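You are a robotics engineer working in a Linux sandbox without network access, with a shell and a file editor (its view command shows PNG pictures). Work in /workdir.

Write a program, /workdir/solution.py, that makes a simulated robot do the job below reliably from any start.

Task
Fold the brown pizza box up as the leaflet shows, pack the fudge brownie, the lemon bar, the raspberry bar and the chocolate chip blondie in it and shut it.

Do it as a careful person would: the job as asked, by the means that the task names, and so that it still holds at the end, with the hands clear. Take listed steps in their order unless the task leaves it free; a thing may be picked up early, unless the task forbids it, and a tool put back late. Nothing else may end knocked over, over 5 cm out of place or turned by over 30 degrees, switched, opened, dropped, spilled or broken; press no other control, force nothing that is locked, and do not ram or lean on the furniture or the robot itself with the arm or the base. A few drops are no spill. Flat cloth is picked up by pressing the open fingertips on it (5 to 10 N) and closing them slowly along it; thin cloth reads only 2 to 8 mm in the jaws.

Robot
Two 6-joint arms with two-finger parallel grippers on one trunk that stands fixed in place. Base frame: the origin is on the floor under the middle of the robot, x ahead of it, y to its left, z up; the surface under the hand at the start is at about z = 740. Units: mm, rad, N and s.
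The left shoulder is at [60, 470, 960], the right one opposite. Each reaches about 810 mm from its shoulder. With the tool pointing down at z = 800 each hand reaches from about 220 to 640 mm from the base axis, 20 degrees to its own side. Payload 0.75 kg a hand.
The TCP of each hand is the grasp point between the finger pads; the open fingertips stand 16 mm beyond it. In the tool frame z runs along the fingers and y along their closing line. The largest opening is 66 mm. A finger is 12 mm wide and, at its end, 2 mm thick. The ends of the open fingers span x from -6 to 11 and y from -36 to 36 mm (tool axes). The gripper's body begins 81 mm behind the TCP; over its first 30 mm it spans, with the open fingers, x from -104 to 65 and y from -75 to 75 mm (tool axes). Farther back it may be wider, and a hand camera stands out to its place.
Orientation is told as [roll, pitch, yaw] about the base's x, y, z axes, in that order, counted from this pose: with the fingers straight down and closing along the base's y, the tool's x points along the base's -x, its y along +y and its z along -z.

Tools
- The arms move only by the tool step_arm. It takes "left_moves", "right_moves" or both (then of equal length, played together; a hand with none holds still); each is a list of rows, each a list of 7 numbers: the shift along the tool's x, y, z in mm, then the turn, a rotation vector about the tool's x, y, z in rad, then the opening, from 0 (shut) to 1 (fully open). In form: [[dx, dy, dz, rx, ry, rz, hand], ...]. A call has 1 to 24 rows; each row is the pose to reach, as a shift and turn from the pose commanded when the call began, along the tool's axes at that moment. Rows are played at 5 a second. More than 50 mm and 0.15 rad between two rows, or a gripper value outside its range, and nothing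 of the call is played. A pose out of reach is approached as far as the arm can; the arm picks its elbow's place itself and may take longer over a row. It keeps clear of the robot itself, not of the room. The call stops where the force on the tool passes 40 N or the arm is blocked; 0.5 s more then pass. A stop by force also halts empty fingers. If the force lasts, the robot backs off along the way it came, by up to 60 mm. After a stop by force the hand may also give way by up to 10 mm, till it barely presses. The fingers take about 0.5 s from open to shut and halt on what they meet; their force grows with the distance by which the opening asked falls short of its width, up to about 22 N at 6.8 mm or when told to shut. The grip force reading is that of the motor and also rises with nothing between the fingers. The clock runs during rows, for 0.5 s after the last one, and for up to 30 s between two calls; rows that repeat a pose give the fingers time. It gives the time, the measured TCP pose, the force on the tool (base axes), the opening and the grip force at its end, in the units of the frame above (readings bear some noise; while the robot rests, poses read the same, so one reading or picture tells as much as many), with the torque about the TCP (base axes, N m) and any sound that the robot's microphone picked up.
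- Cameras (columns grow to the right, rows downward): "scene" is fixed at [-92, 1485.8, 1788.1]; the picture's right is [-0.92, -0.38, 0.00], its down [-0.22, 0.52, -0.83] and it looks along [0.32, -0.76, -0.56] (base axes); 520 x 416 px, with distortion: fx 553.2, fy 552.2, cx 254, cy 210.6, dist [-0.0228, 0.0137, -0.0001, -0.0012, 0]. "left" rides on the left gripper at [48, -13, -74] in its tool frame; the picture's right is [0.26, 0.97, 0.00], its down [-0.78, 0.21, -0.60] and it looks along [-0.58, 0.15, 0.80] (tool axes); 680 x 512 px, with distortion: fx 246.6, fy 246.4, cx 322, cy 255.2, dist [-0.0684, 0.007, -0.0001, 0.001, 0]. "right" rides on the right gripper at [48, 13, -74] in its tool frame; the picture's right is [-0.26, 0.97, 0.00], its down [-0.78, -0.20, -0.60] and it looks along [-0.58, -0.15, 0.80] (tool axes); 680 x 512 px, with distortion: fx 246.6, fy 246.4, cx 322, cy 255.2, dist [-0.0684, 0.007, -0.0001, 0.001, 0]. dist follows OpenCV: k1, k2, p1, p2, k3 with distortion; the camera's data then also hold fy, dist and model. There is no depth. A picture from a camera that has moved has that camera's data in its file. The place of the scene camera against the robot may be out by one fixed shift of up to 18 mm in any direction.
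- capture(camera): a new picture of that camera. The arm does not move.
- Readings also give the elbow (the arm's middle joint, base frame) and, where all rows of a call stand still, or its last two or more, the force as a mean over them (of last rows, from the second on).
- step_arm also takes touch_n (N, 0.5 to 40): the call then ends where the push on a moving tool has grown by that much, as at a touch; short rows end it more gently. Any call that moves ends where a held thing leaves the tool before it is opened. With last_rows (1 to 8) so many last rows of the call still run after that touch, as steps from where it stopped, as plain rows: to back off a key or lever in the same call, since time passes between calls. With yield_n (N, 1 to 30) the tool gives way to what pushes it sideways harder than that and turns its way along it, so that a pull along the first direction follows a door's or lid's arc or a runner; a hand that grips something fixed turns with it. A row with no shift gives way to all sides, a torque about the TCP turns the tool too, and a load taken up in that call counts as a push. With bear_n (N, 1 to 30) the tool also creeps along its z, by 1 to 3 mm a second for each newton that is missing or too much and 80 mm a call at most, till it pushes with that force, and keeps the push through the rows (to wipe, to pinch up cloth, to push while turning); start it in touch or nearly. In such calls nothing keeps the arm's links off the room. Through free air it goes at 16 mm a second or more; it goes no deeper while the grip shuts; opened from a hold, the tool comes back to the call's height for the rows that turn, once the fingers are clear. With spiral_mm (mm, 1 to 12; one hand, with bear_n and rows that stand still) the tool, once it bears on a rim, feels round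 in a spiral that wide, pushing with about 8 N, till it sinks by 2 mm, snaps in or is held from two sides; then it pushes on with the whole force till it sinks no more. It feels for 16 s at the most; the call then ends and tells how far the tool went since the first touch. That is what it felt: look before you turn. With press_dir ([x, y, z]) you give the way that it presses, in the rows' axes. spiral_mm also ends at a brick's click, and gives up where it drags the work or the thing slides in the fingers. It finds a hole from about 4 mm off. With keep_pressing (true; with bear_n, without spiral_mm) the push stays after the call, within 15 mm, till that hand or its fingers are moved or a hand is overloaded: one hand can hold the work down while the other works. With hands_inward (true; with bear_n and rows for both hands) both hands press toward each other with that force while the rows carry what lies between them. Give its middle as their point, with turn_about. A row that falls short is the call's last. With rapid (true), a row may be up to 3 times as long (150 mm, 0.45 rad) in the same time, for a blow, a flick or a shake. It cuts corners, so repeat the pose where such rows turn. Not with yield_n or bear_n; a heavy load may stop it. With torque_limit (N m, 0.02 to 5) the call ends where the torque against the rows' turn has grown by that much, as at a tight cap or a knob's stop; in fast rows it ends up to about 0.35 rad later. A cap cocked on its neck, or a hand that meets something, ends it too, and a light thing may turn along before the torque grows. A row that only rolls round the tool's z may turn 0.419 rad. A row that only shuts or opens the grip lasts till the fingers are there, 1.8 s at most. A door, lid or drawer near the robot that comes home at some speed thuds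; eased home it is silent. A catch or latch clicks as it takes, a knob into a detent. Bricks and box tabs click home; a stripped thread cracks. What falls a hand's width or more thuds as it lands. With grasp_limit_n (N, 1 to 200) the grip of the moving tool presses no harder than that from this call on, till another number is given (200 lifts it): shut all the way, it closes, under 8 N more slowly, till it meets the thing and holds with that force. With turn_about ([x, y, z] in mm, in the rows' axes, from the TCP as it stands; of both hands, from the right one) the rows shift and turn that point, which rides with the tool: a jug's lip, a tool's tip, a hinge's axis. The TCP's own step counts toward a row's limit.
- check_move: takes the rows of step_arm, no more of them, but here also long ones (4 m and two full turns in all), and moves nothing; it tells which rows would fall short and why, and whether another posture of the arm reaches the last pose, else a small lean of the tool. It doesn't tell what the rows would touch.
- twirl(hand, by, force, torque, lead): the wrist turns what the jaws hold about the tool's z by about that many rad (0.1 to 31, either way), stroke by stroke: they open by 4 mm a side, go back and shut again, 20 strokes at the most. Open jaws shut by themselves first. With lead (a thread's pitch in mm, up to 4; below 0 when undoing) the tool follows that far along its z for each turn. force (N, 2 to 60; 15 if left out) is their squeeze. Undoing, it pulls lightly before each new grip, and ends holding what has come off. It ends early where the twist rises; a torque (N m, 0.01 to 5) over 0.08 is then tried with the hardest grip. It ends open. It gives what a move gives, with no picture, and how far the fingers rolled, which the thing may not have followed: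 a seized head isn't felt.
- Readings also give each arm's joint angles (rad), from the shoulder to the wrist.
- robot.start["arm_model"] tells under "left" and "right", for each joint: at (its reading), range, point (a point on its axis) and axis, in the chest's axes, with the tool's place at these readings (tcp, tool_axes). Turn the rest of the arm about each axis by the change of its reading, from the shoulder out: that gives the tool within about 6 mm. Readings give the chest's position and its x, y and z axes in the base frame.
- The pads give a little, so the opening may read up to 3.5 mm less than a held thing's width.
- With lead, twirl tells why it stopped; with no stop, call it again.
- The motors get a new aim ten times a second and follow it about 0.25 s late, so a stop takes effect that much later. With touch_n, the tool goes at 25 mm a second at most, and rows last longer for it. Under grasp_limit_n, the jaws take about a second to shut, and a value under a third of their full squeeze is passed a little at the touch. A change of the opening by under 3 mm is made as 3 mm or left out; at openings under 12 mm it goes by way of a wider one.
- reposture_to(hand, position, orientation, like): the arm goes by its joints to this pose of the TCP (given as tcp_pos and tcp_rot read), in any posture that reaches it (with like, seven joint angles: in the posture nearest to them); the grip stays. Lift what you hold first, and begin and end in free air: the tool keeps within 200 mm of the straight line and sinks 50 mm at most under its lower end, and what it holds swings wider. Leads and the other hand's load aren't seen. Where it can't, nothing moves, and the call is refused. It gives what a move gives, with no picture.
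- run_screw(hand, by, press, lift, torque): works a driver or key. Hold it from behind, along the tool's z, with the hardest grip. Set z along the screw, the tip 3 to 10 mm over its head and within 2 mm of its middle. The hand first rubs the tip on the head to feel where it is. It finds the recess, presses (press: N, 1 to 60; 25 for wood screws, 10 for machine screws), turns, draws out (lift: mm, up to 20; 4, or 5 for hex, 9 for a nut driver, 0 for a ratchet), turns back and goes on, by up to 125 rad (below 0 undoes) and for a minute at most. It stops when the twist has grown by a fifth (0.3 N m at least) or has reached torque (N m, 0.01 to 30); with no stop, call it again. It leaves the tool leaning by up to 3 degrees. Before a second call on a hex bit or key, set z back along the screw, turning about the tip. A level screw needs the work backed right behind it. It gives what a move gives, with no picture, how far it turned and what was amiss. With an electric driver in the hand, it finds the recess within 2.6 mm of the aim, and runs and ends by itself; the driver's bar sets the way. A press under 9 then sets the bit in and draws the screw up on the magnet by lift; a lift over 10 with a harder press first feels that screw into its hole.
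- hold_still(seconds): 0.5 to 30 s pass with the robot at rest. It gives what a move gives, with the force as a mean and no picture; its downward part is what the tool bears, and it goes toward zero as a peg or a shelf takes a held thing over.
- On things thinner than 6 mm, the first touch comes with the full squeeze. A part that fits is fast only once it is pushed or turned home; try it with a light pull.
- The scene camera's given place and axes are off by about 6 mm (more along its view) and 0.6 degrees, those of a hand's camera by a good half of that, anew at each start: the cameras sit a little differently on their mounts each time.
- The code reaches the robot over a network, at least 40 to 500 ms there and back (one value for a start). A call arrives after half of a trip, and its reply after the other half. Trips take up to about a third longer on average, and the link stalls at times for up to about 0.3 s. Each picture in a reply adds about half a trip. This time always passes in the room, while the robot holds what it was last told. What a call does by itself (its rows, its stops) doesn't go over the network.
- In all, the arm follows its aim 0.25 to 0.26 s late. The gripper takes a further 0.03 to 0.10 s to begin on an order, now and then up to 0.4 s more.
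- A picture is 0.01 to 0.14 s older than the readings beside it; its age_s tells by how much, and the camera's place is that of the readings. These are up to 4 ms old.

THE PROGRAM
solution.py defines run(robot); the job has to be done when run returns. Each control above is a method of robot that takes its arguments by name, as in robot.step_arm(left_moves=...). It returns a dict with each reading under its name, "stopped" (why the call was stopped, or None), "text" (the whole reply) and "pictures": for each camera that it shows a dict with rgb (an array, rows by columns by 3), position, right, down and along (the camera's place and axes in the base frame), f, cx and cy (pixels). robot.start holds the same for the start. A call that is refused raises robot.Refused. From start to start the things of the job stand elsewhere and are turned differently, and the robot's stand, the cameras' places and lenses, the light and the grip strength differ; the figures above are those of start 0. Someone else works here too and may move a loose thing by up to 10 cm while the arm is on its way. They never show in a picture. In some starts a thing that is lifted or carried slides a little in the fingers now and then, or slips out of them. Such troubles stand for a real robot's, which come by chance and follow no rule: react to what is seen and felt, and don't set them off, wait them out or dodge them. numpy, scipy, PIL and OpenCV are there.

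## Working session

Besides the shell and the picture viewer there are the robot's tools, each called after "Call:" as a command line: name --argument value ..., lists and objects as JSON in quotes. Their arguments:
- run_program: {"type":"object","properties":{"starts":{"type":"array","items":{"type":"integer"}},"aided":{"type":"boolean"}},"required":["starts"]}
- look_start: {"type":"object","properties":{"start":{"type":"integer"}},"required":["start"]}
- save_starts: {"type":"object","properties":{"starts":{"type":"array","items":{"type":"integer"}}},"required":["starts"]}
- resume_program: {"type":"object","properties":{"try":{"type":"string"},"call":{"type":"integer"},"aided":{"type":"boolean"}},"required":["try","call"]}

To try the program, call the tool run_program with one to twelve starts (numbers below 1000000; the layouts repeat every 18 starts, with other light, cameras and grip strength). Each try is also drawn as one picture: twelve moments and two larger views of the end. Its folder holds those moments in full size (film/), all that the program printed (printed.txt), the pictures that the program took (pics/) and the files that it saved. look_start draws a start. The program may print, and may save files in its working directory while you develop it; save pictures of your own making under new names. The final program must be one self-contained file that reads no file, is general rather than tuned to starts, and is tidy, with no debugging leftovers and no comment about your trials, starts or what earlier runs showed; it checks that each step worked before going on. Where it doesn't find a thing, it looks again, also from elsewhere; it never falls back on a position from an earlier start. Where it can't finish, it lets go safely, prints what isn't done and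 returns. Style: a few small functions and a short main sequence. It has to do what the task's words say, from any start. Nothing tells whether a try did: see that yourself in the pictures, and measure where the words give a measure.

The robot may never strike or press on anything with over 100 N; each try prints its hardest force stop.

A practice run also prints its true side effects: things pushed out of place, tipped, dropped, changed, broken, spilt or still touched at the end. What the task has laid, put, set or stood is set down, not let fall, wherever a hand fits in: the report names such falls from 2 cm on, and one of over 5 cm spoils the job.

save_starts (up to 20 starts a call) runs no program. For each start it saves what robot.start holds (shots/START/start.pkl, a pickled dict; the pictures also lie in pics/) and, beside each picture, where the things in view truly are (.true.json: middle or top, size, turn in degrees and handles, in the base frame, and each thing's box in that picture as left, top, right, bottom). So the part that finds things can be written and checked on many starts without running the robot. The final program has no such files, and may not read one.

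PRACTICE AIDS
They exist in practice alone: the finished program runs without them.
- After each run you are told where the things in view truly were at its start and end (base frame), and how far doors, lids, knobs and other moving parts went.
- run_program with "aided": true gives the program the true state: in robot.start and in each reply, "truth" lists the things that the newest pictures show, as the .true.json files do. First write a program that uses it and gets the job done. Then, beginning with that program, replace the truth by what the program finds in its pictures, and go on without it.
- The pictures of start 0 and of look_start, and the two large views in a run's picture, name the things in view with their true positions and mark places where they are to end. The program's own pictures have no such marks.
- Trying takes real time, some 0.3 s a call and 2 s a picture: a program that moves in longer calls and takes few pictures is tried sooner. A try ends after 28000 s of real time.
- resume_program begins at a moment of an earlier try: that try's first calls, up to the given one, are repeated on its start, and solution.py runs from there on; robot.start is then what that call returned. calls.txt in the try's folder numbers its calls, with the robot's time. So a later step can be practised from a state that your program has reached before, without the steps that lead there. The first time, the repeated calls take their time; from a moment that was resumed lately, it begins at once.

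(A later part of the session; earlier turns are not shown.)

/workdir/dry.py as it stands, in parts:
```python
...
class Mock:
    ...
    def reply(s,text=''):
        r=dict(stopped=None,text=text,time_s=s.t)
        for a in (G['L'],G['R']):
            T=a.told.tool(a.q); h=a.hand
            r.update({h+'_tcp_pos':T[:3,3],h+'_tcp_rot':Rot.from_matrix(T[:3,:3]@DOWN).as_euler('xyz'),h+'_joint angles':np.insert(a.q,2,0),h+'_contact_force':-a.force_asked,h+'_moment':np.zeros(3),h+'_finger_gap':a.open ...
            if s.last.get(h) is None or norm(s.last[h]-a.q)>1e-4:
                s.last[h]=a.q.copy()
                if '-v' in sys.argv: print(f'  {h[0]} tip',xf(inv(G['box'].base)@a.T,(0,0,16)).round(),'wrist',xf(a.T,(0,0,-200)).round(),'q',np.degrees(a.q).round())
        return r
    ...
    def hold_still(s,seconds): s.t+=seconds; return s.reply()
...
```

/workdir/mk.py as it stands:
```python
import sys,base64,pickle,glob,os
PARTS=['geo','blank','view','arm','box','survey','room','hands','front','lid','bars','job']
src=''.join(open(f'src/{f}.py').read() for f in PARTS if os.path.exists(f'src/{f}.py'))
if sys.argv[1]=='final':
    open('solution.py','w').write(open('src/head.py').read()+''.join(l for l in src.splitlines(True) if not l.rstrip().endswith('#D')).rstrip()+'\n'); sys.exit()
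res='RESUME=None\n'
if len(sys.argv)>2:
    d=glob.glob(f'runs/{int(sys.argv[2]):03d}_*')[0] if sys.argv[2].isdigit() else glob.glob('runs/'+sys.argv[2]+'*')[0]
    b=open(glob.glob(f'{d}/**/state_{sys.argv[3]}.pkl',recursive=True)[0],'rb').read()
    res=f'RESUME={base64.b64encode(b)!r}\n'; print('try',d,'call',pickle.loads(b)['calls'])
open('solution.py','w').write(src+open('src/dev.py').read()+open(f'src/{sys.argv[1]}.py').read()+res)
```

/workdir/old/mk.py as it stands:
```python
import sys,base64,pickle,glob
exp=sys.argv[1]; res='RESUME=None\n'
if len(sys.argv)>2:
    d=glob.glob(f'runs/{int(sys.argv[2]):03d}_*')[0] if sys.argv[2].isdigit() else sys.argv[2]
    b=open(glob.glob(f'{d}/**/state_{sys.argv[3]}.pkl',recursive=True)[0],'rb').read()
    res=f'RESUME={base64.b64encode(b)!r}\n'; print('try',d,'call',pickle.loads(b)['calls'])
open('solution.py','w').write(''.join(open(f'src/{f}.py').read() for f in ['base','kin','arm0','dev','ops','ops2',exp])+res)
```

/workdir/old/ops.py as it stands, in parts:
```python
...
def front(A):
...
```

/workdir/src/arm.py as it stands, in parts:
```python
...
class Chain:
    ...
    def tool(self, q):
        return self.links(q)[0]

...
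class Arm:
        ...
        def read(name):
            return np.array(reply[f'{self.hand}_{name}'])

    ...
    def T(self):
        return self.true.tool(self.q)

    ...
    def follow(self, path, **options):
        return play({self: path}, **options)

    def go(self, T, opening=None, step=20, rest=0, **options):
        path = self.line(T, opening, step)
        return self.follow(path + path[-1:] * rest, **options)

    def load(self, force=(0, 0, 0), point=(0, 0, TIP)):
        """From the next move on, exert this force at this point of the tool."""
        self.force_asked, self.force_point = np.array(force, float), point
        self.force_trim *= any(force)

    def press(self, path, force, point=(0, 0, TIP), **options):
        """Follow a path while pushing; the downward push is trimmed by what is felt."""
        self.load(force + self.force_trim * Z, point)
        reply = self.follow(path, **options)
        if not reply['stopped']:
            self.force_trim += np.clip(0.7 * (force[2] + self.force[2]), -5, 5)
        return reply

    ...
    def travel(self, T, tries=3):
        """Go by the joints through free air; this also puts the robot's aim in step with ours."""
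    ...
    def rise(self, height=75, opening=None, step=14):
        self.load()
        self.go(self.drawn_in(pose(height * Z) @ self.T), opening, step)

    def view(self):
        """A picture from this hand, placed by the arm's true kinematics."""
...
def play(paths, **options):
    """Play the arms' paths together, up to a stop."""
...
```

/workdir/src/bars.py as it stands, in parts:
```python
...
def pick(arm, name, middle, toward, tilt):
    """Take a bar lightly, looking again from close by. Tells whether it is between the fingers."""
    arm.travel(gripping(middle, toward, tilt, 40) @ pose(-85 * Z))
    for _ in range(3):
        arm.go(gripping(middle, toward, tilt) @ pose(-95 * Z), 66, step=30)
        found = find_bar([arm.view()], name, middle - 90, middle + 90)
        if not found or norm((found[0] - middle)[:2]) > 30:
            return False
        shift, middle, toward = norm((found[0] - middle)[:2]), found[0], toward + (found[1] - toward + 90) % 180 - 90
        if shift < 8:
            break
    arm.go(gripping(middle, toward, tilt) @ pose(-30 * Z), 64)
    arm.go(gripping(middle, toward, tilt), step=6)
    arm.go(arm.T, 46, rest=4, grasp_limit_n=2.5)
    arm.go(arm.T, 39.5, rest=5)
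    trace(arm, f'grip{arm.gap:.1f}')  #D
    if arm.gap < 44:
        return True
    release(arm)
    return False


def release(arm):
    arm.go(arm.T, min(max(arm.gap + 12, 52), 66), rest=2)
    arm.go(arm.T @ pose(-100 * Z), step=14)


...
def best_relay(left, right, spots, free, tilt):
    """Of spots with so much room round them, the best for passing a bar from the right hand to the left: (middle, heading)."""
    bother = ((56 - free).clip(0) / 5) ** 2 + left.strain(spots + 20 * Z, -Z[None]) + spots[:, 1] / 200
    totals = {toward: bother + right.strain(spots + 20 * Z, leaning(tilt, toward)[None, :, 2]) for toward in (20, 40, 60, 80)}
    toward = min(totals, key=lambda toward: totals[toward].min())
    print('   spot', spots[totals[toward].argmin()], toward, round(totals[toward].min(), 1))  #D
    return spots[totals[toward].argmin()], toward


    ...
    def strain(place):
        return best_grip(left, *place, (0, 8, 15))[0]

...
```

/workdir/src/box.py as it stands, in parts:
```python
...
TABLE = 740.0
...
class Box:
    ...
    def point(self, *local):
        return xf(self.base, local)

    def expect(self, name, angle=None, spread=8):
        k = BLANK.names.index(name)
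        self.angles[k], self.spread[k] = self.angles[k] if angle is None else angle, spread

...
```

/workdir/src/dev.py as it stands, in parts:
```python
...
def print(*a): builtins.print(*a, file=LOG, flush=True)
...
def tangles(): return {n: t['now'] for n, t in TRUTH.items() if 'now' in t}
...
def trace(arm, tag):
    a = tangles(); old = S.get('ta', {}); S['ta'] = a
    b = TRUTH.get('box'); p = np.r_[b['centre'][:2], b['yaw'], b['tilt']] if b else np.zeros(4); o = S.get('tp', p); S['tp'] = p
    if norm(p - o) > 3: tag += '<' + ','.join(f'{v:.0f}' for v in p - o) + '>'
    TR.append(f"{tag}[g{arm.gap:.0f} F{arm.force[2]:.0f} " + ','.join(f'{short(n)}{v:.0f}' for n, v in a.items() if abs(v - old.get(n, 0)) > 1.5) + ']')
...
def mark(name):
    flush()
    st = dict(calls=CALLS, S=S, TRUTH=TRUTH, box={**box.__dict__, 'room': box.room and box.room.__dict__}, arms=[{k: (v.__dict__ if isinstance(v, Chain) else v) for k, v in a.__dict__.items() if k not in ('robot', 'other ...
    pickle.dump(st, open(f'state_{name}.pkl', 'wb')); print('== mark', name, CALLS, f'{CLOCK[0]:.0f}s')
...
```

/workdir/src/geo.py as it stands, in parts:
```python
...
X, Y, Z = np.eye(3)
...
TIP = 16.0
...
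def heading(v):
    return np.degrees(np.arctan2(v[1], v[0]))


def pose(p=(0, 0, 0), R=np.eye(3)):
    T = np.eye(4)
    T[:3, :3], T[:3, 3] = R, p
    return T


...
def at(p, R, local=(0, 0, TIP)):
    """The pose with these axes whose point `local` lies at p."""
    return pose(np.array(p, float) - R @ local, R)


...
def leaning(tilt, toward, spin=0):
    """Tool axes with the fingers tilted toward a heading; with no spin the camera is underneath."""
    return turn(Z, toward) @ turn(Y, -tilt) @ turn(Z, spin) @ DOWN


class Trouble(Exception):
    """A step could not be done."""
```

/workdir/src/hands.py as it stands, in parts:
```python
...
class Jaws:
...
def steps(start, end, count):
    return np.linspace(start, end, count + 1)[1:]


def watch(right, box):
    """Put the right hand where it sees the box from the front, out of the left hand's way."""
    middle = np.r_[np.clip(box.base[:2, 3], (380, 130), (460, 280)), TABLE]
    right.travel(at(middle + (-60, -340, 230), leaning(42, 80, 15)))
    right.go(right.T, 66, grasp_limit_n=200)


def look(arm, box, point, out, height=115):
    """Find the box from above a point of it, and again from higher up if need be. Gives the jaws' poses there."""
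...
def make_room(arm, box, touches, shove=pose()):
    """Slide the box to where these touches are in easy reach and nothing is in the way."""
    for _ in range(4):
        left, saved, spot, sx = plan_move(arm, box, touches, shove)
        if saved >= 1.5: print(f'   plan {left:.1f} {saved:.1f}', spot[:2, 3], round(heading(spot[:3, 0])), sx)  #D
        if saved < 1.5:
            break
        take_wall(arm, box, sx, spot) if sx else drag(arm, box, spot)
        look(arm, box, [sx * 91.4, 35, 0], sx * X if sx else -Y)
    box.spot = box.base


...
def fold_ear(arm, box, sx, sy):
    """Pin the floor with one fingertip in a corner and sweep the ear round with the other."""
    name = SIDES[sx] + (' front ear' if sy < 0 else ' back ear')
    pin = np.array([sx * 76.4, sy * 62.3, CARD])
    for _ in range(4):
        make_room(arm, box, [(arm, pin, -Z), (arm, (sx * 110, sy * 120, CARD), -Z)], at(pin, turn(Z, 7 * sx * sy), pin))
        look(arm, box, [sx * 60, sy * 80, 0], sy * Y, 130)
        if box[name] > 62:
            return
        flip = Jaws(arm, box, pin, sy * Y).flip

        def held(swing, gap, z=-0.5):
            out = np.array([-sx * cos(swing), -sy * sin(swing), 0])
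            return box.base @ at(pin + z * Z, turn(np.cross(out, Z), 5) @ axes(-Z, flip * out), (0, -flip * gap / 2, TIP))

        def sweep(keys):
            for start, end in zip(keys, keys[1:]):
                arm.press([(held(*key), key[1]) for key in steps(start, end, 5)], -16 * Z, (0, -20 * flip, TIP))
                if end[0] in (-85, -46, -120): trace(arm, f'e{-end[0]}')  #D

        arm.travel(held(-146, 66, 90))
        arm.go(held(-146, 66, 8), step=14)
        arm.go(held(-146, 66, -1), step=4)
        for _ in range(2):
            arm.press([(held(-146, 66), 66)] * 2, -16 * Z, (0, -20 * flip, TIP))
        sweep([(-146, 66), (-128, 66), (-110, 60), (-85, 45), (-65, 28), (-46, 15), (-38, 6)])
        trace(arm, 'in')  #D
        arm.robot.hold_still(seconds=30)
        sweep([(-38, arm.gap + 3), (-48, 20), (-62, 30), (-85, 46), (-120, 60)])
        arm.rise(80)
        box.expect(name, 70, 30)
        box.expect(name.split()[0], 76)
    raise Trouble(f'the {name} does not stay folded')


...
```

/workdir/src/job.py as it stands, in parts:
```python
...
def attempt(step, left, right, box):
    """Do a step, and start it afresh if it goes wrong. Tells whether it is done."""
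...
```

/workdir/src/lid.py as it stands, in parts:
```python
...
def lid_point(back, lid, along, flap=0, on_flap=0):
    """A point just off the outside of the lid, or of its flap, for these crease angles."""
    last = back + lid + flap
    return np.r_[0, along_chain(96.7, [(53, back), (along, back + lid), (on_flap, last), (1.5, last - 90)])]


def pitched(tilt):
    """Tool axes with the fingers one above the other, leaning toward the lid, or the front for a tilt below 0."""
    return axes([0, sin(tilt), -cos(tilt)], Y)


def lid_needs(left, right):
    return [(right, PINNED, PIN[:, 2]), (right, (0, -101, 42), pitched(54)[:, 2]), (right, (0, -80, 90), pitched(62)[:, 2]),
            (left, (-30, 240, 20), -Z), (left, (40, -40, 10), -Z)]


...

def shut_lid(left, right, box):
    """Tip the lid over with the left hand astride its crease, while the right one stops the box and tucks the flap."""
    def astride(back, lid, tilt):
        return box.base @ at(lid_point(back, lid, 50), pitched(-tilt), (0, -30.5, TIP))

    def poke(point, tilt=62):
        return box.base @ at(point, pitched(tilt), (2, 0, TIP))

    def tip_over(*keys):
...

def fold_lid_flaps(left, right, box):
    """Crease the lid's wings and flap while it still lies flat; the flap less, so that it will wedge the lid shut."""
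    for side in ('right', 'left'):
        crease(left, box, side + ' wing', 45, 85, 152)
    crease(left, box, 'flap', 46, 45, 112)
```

```bash
cd /workdir; python - <<'E'
s=open('src/bars.py').read()
a=s.index("    arm.go(arm.T, 46, rest=4, grasp_limit_n=2.5)"); b=s.index("    release(arm)\n    return False")
s=s[:a]+'''    arm.go(arm.T, 47, grasp_limit_n=200)
    for gap in np.arange(40.4, 36, -0.8):
        arm.go(arm.T, gap + 3.2, rest=1)
        arm.go(arm.T, gap, rest=3)
        arm.go(arm.T, rest=1)
        trace(arm, f'grip{arm.gap:.1f}/{arm.squeeze:.1f}')  #D
        if arm.squeeze > 1.1:
            return True
'''+s[b:]
s=s.replace('''    """Take a bar lightly, looking again from close by. Tells whether it is between the fingers."""''',
'''    """Take a bar, looking again from close by, and closing little by little so as not to dent it. Tells whether it is held."""''')
s=s.replace('''    bother = ((56 - free).clip(0) / 5) ** 2 + left.strain(spots + 20 * Z, -Z[None]) + spots[:, 1] / 200
''','''    bother = ((56 - free).clip(0) / 5) ** 2 + left.strain(spots + 20 * Z, -Z[None]) + spots[:, 1] / 200
    bother += ((325 - spots[:, 0]).clip(0) / 15) ** 2
''')
open('src/bars.py','w').write(s)

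s=open('src/hands.py').read()
s=s.replace('''    for _ in range(4):
        make_room(arm, box, [(arm, pin, -Z)''','''    for tries in range(6):
        make_room(arm, box, [(arm, pin, -Z)''')
s=s.replace('''        if box[name] > 62:
            return''','''        if box[name] > (62 if sy < 0 else 82 - tries):
            return''')
s=s.replace("(-46, 15), (-38, 6)])","(-46, 15), (-35, 3.5)])").replace("sweep([(-38, arm.gap + 3), (-48, 20)","sweep([(-35, arm.gap + 3), (-48, 20)")
s=s.replace('''    """Pin the floor with one fingertip in a corner and sweep the ear round with the other."""''',
'''    """Pin the floor with one fingertip in a corner and sweep the ear round with the other.

    A back ear has to stay well in, or the back wall would jam under it.
    """''')
open('src/hands.py','w').write(s)

s=open('src/lid.py').read()
a=s.index("def shut_lid("); b=s.index("def fold_lid_flaps")
s=s[:a]+'''def astride(box, back, lid):
    """The left jaws over the lid's crease, one fingertip on the lid and the other behind the back wall."""
    tilt = np.interp(back + lid, (60, 118, 140, 156, 170, 180), (58, 50, 44, 36, 27, 22))
    return box.base @ at(lid_point(back, lid, 50), pitched(-tilt), (0, -30.5, TIP)), 57


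def prongs(box, upper, apart=(21, 48)):
    """The right jaws from the front, the upper fingertip at (y, z) and the lower one so far before and below it."""
    tilt, gap = heading(apart), norm(apart) - 3
    return box.base @ at([0, *upper], pitched(tilt), (2, gap / 2 + 3, TIP)), gap


def tip_lid(left, right, box):
    """Tip the lid most of the way over with the left hand, while the right one keeps the box from sliding."""
    right.travel(prongs(box, (-150, 150))[0])
    right.go(*prongs(box, (-110, 94)))
    right.go(*prongs(box, (-81, 94)), step=8)
    away, first = box.base[:3, 1], (box['back'], box['lid'])
    start, gap = astride(box, *first)
    left.rise(TABLE + 320 - left.T[2, 3], gap, 40)
    left.travel(pose(box.point(0, 330, 320), start[:3, :3]))
    left.go(pose(100 * away + 70 * Z) @ start, step=30)
    left.go(pose(15 * away) @ start, step=14)
    keys = [first, *[(back, max(lid, first[1])) for back, lid in ((70, 22), (90, 28), (90, 50), (90, 68))]]
    for start, end in zip(keys, keys[1:]):
        left.follow([astride(box, *key) for key in steps(start, end, 8)])
        trace(left, f'l{end[1]:.0f}')  #D


def tuck_flap(left, right, box):
    """Bend the flap in with the upper right fingertip, till the lower one meets the front wall, and take it down inside."""
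    away, slope = box.base[:3, 1], np.clip(box['flap'], 42, 60)

    def on_flap(lid, flap=slope):
        return lid_point(90, lid, 182, flap, 26)[1:]

    right.go(*prongs(box, (-150, 94)), step=14)
    right.go(*prongs(box, on_flap(50) + (-60, 10)))
    right.go(*prongs(box, on_flap(50)), step=14)
    right.follow([prongs(box, on_flap(lid)) for lid in steps(50, 68, 9)])
    trace(right, 'caught')  #D
    right.follow([prongs(box, on_flap(68, flap)) for flap in steps(slope, 85, 5)])
    trace(right, 'bent')  #D
    left.load(-7 * away)
    right.load(11 * away)
    play({right: [prongs(box, (y, 96)) for y in steps(-84, -74, 5)], left: [astride(box, 90, 69)] * 5})
    trace(right, 'in')  #D
    keys = np.repeat(steps((-74, 96, 21, 48, 69), (-78.5, 63, 16.5, 19, 83), 7), 2, 0)
    play({right: [prongs(box, key[:2], key[2:4]) for key in keys], left: [astride(box, 90, key[4]) for key in keys]})
    trace(right, 'down')  #D
    left.load()
    right.load()
    play({right: [prongs(box, (y, 64), (16.5, 19)) for y in steps(-82, -110, 7)],
          left: [astride(box, 90, lid) for lid in steps(84, 90, 7)]})
    trace(right, 'off')  #D


def press_lid(left, right, box):
    """Press the lid's front home and hold it there till the creases have set."""
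    def over(y, z):
        return box.base @ at([0, y, z], pitched(50))

    right.go(over(-135, 125), 0)
    right.go(over(-68, 110))
    right.go(over(-68, 56), step=6)
    right.press([(over(-68, 50), 0)] * 3, -3 * Z)
    trace(right, 'press')  #D
    right.robot.hold_still(seconds=25)
    left.go(left.T @ pose(-50 * Z), 66, step=6)
    left.rise(190)
    right.load()
    right.go(over(-68, 64), step=2)
    trace(right, 'eased')  #D
    right.go(over(-150, 160))


def close_box(left, right, box):
    """Shut the lid, and see that it stays shut with its flap inside."""
    for _ in range(4):
        make_room(left, box, lid_needs(left, right)[1:])
        watch(right, box)
        look(left, box, [0, 0, 0], -Y, 240)
        mark('ready')  #D
        tip_lid(left, right, box)
        tuck_flap(left, right, box)
        press_lid(left, right, box)
        watch(right, box)
        left.robot.hold_still(seconds=10)
        for name, angle, spread in (('back', 85, 12), ('lid', 80, 30), ('flap', 80, 15)):
            box.expect(name, angle, spread)
        look(left, box, [0, 0, 0], -Y, 240)
        if box['back'] + box['lid'] > 174:
            return
    raise Trouble('the lid does not stay shut')


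'''+s[b:]
s=s.replace("(right, (0, -101, 42), pitched(54)[:, 2]), (right, (0, -80, 90), pitched(62)[:, 2]),","(right, (0, -90, 55), pitched(50)[:, 2]), (right, (0, -78, 135), pitched(66)[:, 2]),")
open('src/lid.py','w').write(s)
E
cat > src/e2.py <<'E'
PATIENCE = 1
def main():
    print(attempt(close_box, L, R, box))
E
python mk.py e2 107_start24 pack_bars; python dry.py -v 2>&1 | tail -50; cat log.txt
```

```text
try runs/107_start24 call 1240
  l tip [-34.  57. 269.] wrist [ 345.  288. 1193.] q [ 34.  -2. 105.  -2.  45. 158.]
  r tip [ -70. -341.  230.] wrist [ 375. -314. 1131.] q [ 27.   4. 110.  43.  49. -97.]
Traceback (most recent call last):
  File "/workdir/dry.py", line 28, in <module>
    G['run'](Mock())
    ~~~~~~~~^^^^^^^^
  File "<string>", line 1684, in run
  File "<string>", line 1692, in main
  File "<string>", line 1603, in attempt
  File "<string>", line 1358, in close_box
  File "<string>", line 801, in watch
  File "<string>", line 457, in travel
  File "<string>", line 491, in take_in
  File "<string>", line 352, in note
  File "<string>", line 345, in read
KeyError: 'right_grasp_force'
```

```bash
cd /workdir; sed -i "s/h+'_finger_gap':a.opening or 41}/h+'_finger_gap':a.opening or 41,h+'_grasp_force':2}/" dry.py; python dry.py -v 2>&1 | head -44; cat log.txt | head
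```

```text
  l tip [-34.  57. 269.] wrist [ 345.  288. 1193.] q [ 34.  -2. 105.  -2.  45. 158.]
  r tip [ -70. -341.  230.] wrist [ 375. -314. 1131.] q [ 27.   4. 110.  43.  49. -97.]
  l tip [ -0. -10. 240.] wrist [ 475.  158. 1196.] q [38. 36. 49. -2. 96. 34.]
mark ready 0
  r tip [   2. -161.  125.] wrist [ 471. -191.  951.] q [ 35.  46.  80.  85.  50. -29.]
  r tip [   2. -121.   69.] wrist [ 472. -151.  895.] q [ 39.  57.  70.  88.  47. -30.]
  r tip [  2. -92.  69.] wrist [ 472. -122.  895.] q [ 41.  61.  62.  85.  45. -25.]
  l tip [ -9.  -3. 304.] wrist [ 466.  165. 1260.] q [ 38.  37.  35.  -2. 109.  34.]
  l tip [ -0. 316. 312.] wrist [ 482.  667. 1167.] q [-24.  22.  76.  50. 107. -24.]
  l tip [ -0. 288. 115.] wrist [481. 639. 970.] q [-21.  37.  94.  50.  85. -47.]
  l tip [ -0. 203.  45.] wrist [480. 554. 900.] q [-10.  43.  99.  59.  72. -54.]
  l tip [ -0. 133.  77.] wrist [479. 474. 945.] q [  1.  35. 103.  61.  65. -45.]
  l tip [-0. 94. 76.] wrist [478. 428. 955.] q [  7.  34. 102.  61.  59. -40.]
  l tip [-0. 81. 66.] wrist [478. 399. 962.] q [ 11.  34. 101.  56.  55. -33.]
  l tip [-0. 76. 57.] wrist [477. 367. 975.] q [ 15.  33. 100.  45.  50. -22.]
  r tip [   2. -161.   69.] wrist [ 471. -191.  895.] q [ 35.  53.  78.  90.  50. -37.]
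  r tip [   2. -139.  151.] wrist [ 472. -169.  978.] q [ 37.  45.  75.  81.  49. -22.]
  r tip [  2. -79. 141.] wrist [ 473. -109.  968.] q [ 42.  54.  60.  77.  45. -12.]
  r tip [   2. -106.   84.] wrist [ 472. -136.  911.] q [ 40.  57.  67.  86.  46. -26.]
  r tip [  2. -96.  75.] wrist [ 472. -126.  901.] q [ 41.  59.  64.  85.  45. -25.]
  l tip [-0. 76. 57.] wrist [477. 365. 976.] q [ 15.  33. 100.  44.  50. -21.]
  r tip [  2. -85.  71.] wrist [ 473. -115.  897.] q [ 42.  61.  60.  84.  45. -23.]
  l tip [-0. 75. 49.] wrist [477. 336. 984.] q [19. 33. 97. 32. 48. -8.]
  r tip [  2. -88.  52.] wrist [473. -83. 934.] q [44. 62. 51. 50. 44. 10.]
  l tip [ 0. 75. 44.] wrist [477. 324. 985.] q [20. 34. 96. 27. 47. -3.]
  r tip [   2. -119.   53.] wrist [ 473. -114.  935.] q [42. 57. 61. 55. 43.  1.]
  r tip [  -0. -135.  125.] wrist [ 470. -132. 1004.] q [40. 47. 66. 53. 46.  5.]
  r tip [ -0. -68. 110.] wrist [471. -65. 989.] q [45. 60. 44. 44. 49. 19.]
  r tip [ -0. -68.  56.] wrist [471. -65. 935.] q [45. 65. 44. 48. 45. 14.]
  r tip [ -0. -68.  50.] wrist [471. -65. 929.] q [45. 66. 44. 48. 45. 13.]
  l tip [ 0. 94. 91.] wrist [ 477.  343. 1032.] q [18. 27. 96. 25. 53. -2.]
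  l tip [ -0.  94. 281.] wrist [ 477.  343. 1222.] q [18. 16. 76. 19. 83. 12.]
  r tip [ -0. -68.  64.] wrist [471. -65. 943.] q [45. 64. 44. 47. 45. 14.]
  r tip [  -0. -150.  160.] wrist [ 470. -148. 1039.] q [39. 42. 69. 51. 49.  7.]
  r tip [ -70. -341.  230.] wrist [ 375. -314. 1131.] q [ 27.   4. 110.  43.  49. -97.]
  l tip [ -0. -10. 240.] wrist [ 475.  158. 1196.] q [38. 36. 49. -2. 96. 34.]
mark ready 0
  r tip [   2. -161.  125.] wrist [ 471. -191.  951.] q [ 35.  46.  80.  85.  50. -29.]
  r tip [   2. -121.   69.] wrist [ 472. -151.  895.] q [ 39.  57.  70.  88.  47. -30.]
  r tip [  2. -92.  69.] wrist [ 472. -122.  895.] q [ 41.  61.  62.  85.  45. -25.]
  l tip [ -9.  -3. 304.] wrist [ 466.  165. 1260.] q [ 38.  37.  35.  -2. 109.  34.]
  l tip [ -0. 322. 306.] wrist [ 481.  598. 1234.] q [-15.  16.  73.  27. 100. -17.]
  l tip [ -0. 180. 123.] wrist [ 479.  456. 1050.] q [  3.  23. 100.  33.  62. -19.]
  l tip [-0. 95. 53.] wrist [478. 371. 980.] q [ 14.  32. 100.  39.  49. -18.]
Trouble: the lid does not stay shut.
False
```

```bash
cd /workdir; python - <<'E'
s=open('src/lid.py').read()
s=s.replace('''def prongs(box, upper, apart=(21, 48)):
    """The right jaws from the front, the upper fingertip at (y, z) and the lower one so far before and below it."""
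    tilt, gap = heading(apart), norm(apart) - 3
    return box.base @ at([0, *upper], pitched(tilt), (2, gap / 2 + 3, TIP)), gap
''','''def prongs(box, y, z, before=44, below=53):
    """The right jaws from the front, the upper fingertip at (y, z) and the lower one so far before and below it."""
    tilt, gap = heading((before, below)), np.hypot(before, below) - 3
    return box.base @ at([0, y, z], pitched(tilt), (2, gap / 2 + 3, TIP)), gap


def poke(box, y, z):
    """The shut right fingers from the front."""
    return box.base @ at([0, y, z], pitched(52)), 0
''')
s=s.replace('''    right.travel(prongs(box, (-150, 150))[0])
    right.go(*prongs(box, (-110, 94)))
    right.go(*prongs(box, (-81, 94)), step=8)
''','''    right.travel(poke(box, -150, 110)[0])
    right.go(*poke(box, -125, 42))
    right.go(*poke(box, -101, 42), step=8)
''')
s=s.replace("(90, 50), (90, 68))]]","(90, 50), (90, 66))]]")
a=s.index("    right.go(*prongs(box, (-150, 94)), step=14)"); b=s.index("def close_box")
s=s[:a]+'''    right.go(*poke(box, -150, 60), step=14)
    right.go(*prongs(box, *on_flap(49) + (-70, 0)))
    right.go(*prongs(box, *on_flap(49)), step=14)
    right.follow([prongs(box, *on_flap(lid)) for lid in steps(49, 68, 10)])
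    trace(right, 'caught')  #D
    right.follow([prongs(box, *on_flap(68, flap), *apart) for flap, *apart in steps((slope, 44, 53), (85, 21, 48), 5)])
    trace(right, 'bent')  #D
    left.load(-7 * away)
    right.load(11 * away)
    play({right: [prongs(box, y, 96, 21, 48) for y in steps(-84, -74, 5)], left: [astride(box, 90, 68)] * 5})
    trace(right, 'in')  #D
    keys = np.repeat(steps((68, -74, 96, 21, 48), (83, -78.5, 63, 16.5, 19), 7), 2, 0)
    play({right: [prongs(box, *key[1:]) for key in keys], left: [astride(box, 90, key[0]) for key in keys]})
    trace(right, 'down')  #D
    left.load()
    right.load()
    play({right: [prongs(box, y, 64, 16.5, 19) for y in steps(-82, -110, 7)],
          left: [astride(box, 90, lid) for lid in steps(84, 90, 7)]})
    trace(right, 'off')  #D


def press_lid(left, right, box):
    """Press the lid's front home and hold it there till the creases have set."""
    right.go(*poke(box, -135, 125))
    right.go(*poke(box, -72, 110))
    right.go(*poke(box, -72, 56), step=6)
    right.press([poke(box, -72, 51)] * 3, -3 * Z)
    trace(right, 'press')  #D
    right.robot.hold_still(seconds=25)
    left.go(left.T @ pose(-50 * Z), 66, step=6)
    left.rise(190)
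    right.load()
    right.go(*poke(box, -72, 64), step=2)
    trace(right, 'eased')  #D
    right.go(*poke(box, -150, 160))


'''+s[b:]
s=s.replace("(right, (0, -90, 55), pitched(50)[:, 2]), (right, (0, -78, 135), pitched(66)[:, 2]),","(right, (0, -76, 52), pitched(52)[:, 2]), (right, (0, -88, 72), pitched(66)[:, 2]),")
open('src/lid.py','w').write(s)
E
cat > src/e2.py <<'E'
PATIENCE = 1
def main():
    print(tangles())
    watch(R, box)
    look(L, box, [0, 0, 0], -Y, 240)
    mark('ready')
    tip_lid(L, R, box); tuck_flap(L, R, box); press_lid(L, R, box)
    watch(R, box); L.robot.hold_still(seconds=10)
    for name, angle, spread in (('back', 85, 12), ('lid', 80, 30), ('flap', 80, 15)): box.expect(name, angle, spread)
    look(L, box, [0, 0, 0], -Y, 240)
    L.robot.hold_still(seconds=30); L.view(); print(tangles())
    # a force stop on the table, to see where the command is afterwards
    T = at([330, -30, TABLE + 30], leaning(20, 55)); R.travel(pose(80 * Z) @ T); R.go(T, 0)
    print('free', R.true.tool(R.q_read)[:3, 3] - T[:3, 3])
    r = R.go(pose(-75 * Z) @ T, step=4); print(r['stopped'], R.force)
    R.go(T); print('after', R.true.tool(R.q_read)[:3, 3] - T[:3, 3]); R.rise(100)
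E
python mk.py e2 107_start24 pack_bars; python dry.py -v 2>&1 | head -44; cat log.txt | head
```

```text
try runs/107_start24 call 1240
  l tip [-34.  57. 269.] wrist [ 345.  288. 1193.] q [ 34.  -2. 105.  -2.  45. 158.]
  r tip [ -70. -341.  230.] wrist [ 375. -314. 1131.] q [ 27.   4. 110.  43.  49. -97.]
  l tip [ -0. -10. 240.] wrist [ 475.  158. 1196.] q [38. 36. 49. -2. 96. 34.]
mark ready 0
  r tip [  -0. -150.  110.] wrist [ 470. -152.  983.] q [39. 46. 72. 60. 45. -4.]
  r tip [  -0. -125.   42.] wrist [ 470. -127.  915.] q [41. 57. 65. 64. 42. -8.]
  r tip [  -0. -101.   42.] wrist [ 471. -103.  915.] q [43. 60. 58. 60. 42. -2.]
  l tip [ -9.  -3. 304.] wrist [ 466.  165. 1260.] q [ 38.  37.  35.  -2. 109.  34.]
  l tip [ -0. 316. 312.] wrist [ 482.  667. 1167.] q [-24.  22.  76.  50. 107. -24.]
  l tip [ -0. 288. 115.] wrist [481. 639. 970.] q [-21.  37.  94.  50.  85. -47.]
  l tip [ -0. 203.  45.] wrist [480. 554. 900.] q [-10.  43.  99.  59.  72. -54.]
  l tip [ -0. 133.  77.] wrist [479. 474. 945.] q [  1.  35. 103.  61.  65. -45.]
  l tip [-0. 94. 76.] wrist [478. 428. 955.] q [  7.  34. 102.  61.  59. -40.]
  l tip [-0. 81. 66.] wrist [478. 399. 962.] q [ 11.  34. 101.  56.  55. -33.]
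  l tip [-0. 76. 58.] wrist [478. 371. 973.] q [ 14.  33. 100.  47.  50. -23.]
  r tip [  -0. -150.   60.] wrist [ 470. -152.  933.] q [ 39.  52.  72.  65.  43. -12.]
  r tip [   2. -159.  142.] wrist [ 472. -158. 1020.] q [38. 43. 71. 54. 48.  2.]
  r tip [  2. -89. 142.] wrist [ 473.  -88. 1020.] q [44. 53. 51. 45. 49. 17.]
  r tip [   2. -118.   82.] wrist [ 473. -116.  960.] q [41. 54. 62. 55. 44.  2.]
  r tip [  2. -96.  75.] wrist [ 472. -126.  901.] q [ 41.  59.  64.  85.  45. -25.]
  l tip [-0. 76. 57.] wrist [477. 367. 975.] q [ 15.  33. 100.  45.  50. -22.]
  r tip [  2. -85.  71.] wrist [ 473. -115.  897.] q [ 42.  61.  60.  84.  45. -23.]
  l tip [-0. 75. 49.] wrist [477. 336. 984.] q [19. 33. 97. 32. 48. -8.]
  r tip [  2. -88.  52.] wrist [473. -83. 934.] q [44. 62. 51. 50. 44. 10.]
  l tip [ 0. 75. 44.] wrist [477. 324. 985.] q [20. 34. 96. 27. 47. -3.]
  r tip [   2. -119.   53.] wrist [ 473. -114.  935.] q [42. 57. 61. 55. 43.  1.]
  r tip [  -0. -135.  125.] wrist [ 470. -137.  998.] q [40. 47. 68. 57. 46.  1.]
  r tip [ -0. -72. 110.] wrist [471. -74. 983.] q [45. 58. 48. 49. 47. 14.]
  r tip [ -0. -72.  56.] wrist [471. -74. 929.] q [45. 64. 48. 53. 44.  8.]
  r tip [ -0. -72.  51.] wrist [471. -74. 924.] q [45. 65. 48. 54. 43.  8.]
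  l tip [ 0. 94. 91.] wrist [ 477.  343. 1032.] q [18. 27. 96. 25. 53. -2.]
  l tip [ -0.  94. 281.] wrist [ 477.  343. 1222.] q [18. 16. 76. 19. 83. 12.]
  r tip [ -0. -72.  64.] wrist [471. -74. 937.] q [45. 63. 48. 53. 44.  9.]
  r tip [  -0. -150.  160.] wrist [ 470. -152. 1033.] q [39. 42. 70. 54. 48.  3.]
  r tip [ -70. -341.  230.] wrist [ 375. -314. 1131.] q [ 27.   4. 110.  43.  49. -97.]
  l tip [ -0. -10. 240.] wrist [ 475.  158. 1196.] q [38. 36. 49. -2. 96. 34.]
  r tip [-142. -200.  110.] wrist [ 288.  -91. 1053.] q [60. 27. 94. -6. 42.  4.]
  r tip [-142. -200.   30.] wrist [288. -91. 973.] q [60. 35. 96. -6. 30.  5.]
  r tip [-142. -200.  -45.] wrist [288. -91. 898.] q [60. 46. 95. -8. 21.  6.]
  r tip [-142. -200.   30.] wrist [288. -91. 973.] q [60. 35. 96. -6. 30.  5.]
  r tip [-142. -200.  130.] wrist [ 288.  -91. 1073.] q [60. 25. 92. -5. 45.  4.]
{'left front ear': 89.6, 'left': 88.9, 'front': 89.5, 'top': 83.2, 'inner': 95.9, 'left wing': 85.1, 'lid': 16.7, 'flap': 52.8, 'left back ear': 84.4, 'back': 35.0, 'right wing': 90.2, 'right back ear': 84.2, 'right': 88.8, 'right front ear': 89.6}
{'left front ear': 89.6, 'left': 88.9, 'front': 89.5, 'top': 83.2, 'inner': 95.9, 'left wing': 85.1, 'lid': 16.7, 'flap': 52.8, 'left back ear': 84.4, 'back': 35.0, 'right wing': 90.2, 'right back ear': 84.2, 'right': 88.8, 'right front ear': 89.6}
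free [-0. -0. -0.]
None [-0. -0. -0.]
after [-0. -0.  0.]
```

```bash
cd /workdir; ls; ls runs | tail -20; cat src/e2.py; wc -l src/*.py solution.py
```

```text
dry.py
last.py
lg.sh
log.txt
mk.py
offv.py
old
pics
runs
shots
solution.py
src
start0
t19.py
t20.py
t21.py
t22.py
t23.py
t24.py
t25.py
t26.py
t27.py
t28.py
t29.py
t30.py
t31.py
t32.py
tools.py
top.py
v
101_start12
102_start12
103_start12
104_start12
105_start12
106_start0
106_start4
106_start9
107_start18
107_start20
107_start23
107_start24
107_start33
107_start35
108_start18
108_start23
108_start33
109_start18
109_start23
109_start33
PATIENCE = 1
def main():
    print(tangles())
    watch(R, box)
    look(L, box, [0, 0, 0], -Y, 240)
    mark('ready')
    tip_lid(L, R, box); tuck_flap(L, R, box); press_lid(L, R, box)
    watch(R, box); L.robot.hold_still(seconds=10)
    for name, angle, spread in (('back', 85, 12), ('lid', 80, 30), ('flap', 80, 15)): box.expect(name, angle, spread)
    look(L, box, [0, 0, 0], -Y, 240)
    L.robot.hold_still(seconds=30); L.view(); print(tangles())
    # a force stop on the table, to see where the command is afterwards
    T = at([330, -30, TABLE + 30], leaning(20, 55)); R.travel(pose(80 * Z) @ T); R.go(T, 0)
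    print('free', R.true.tool(R.q_read)[:3, 3] - T[:3, 3])
    r = R.go(pose(-75 * Z) @ T, step=4); print(r['stopped'], R.force)
    R.go(T); print('after', R.true.tool(R.q_read)[:3, 3] - T[:3, 3]); R.rise(100)
   234 src/arm.py
   193 src/bars.py
    91 src/blank.py
   121 src/box.py
    68 src/dev.py
     4 src/e1.py
    16 src/e2.py
    26 src/e3.py
   107 src/front.py
    90 src/geo.py
   306 src/hands.py
     6 src/head.py
    48 src/job.py
   203 src/lid.py
    72 src/room.py
    61 src/survey.py
    97 src/view.py
  1708 solution.py
  3451 total
```

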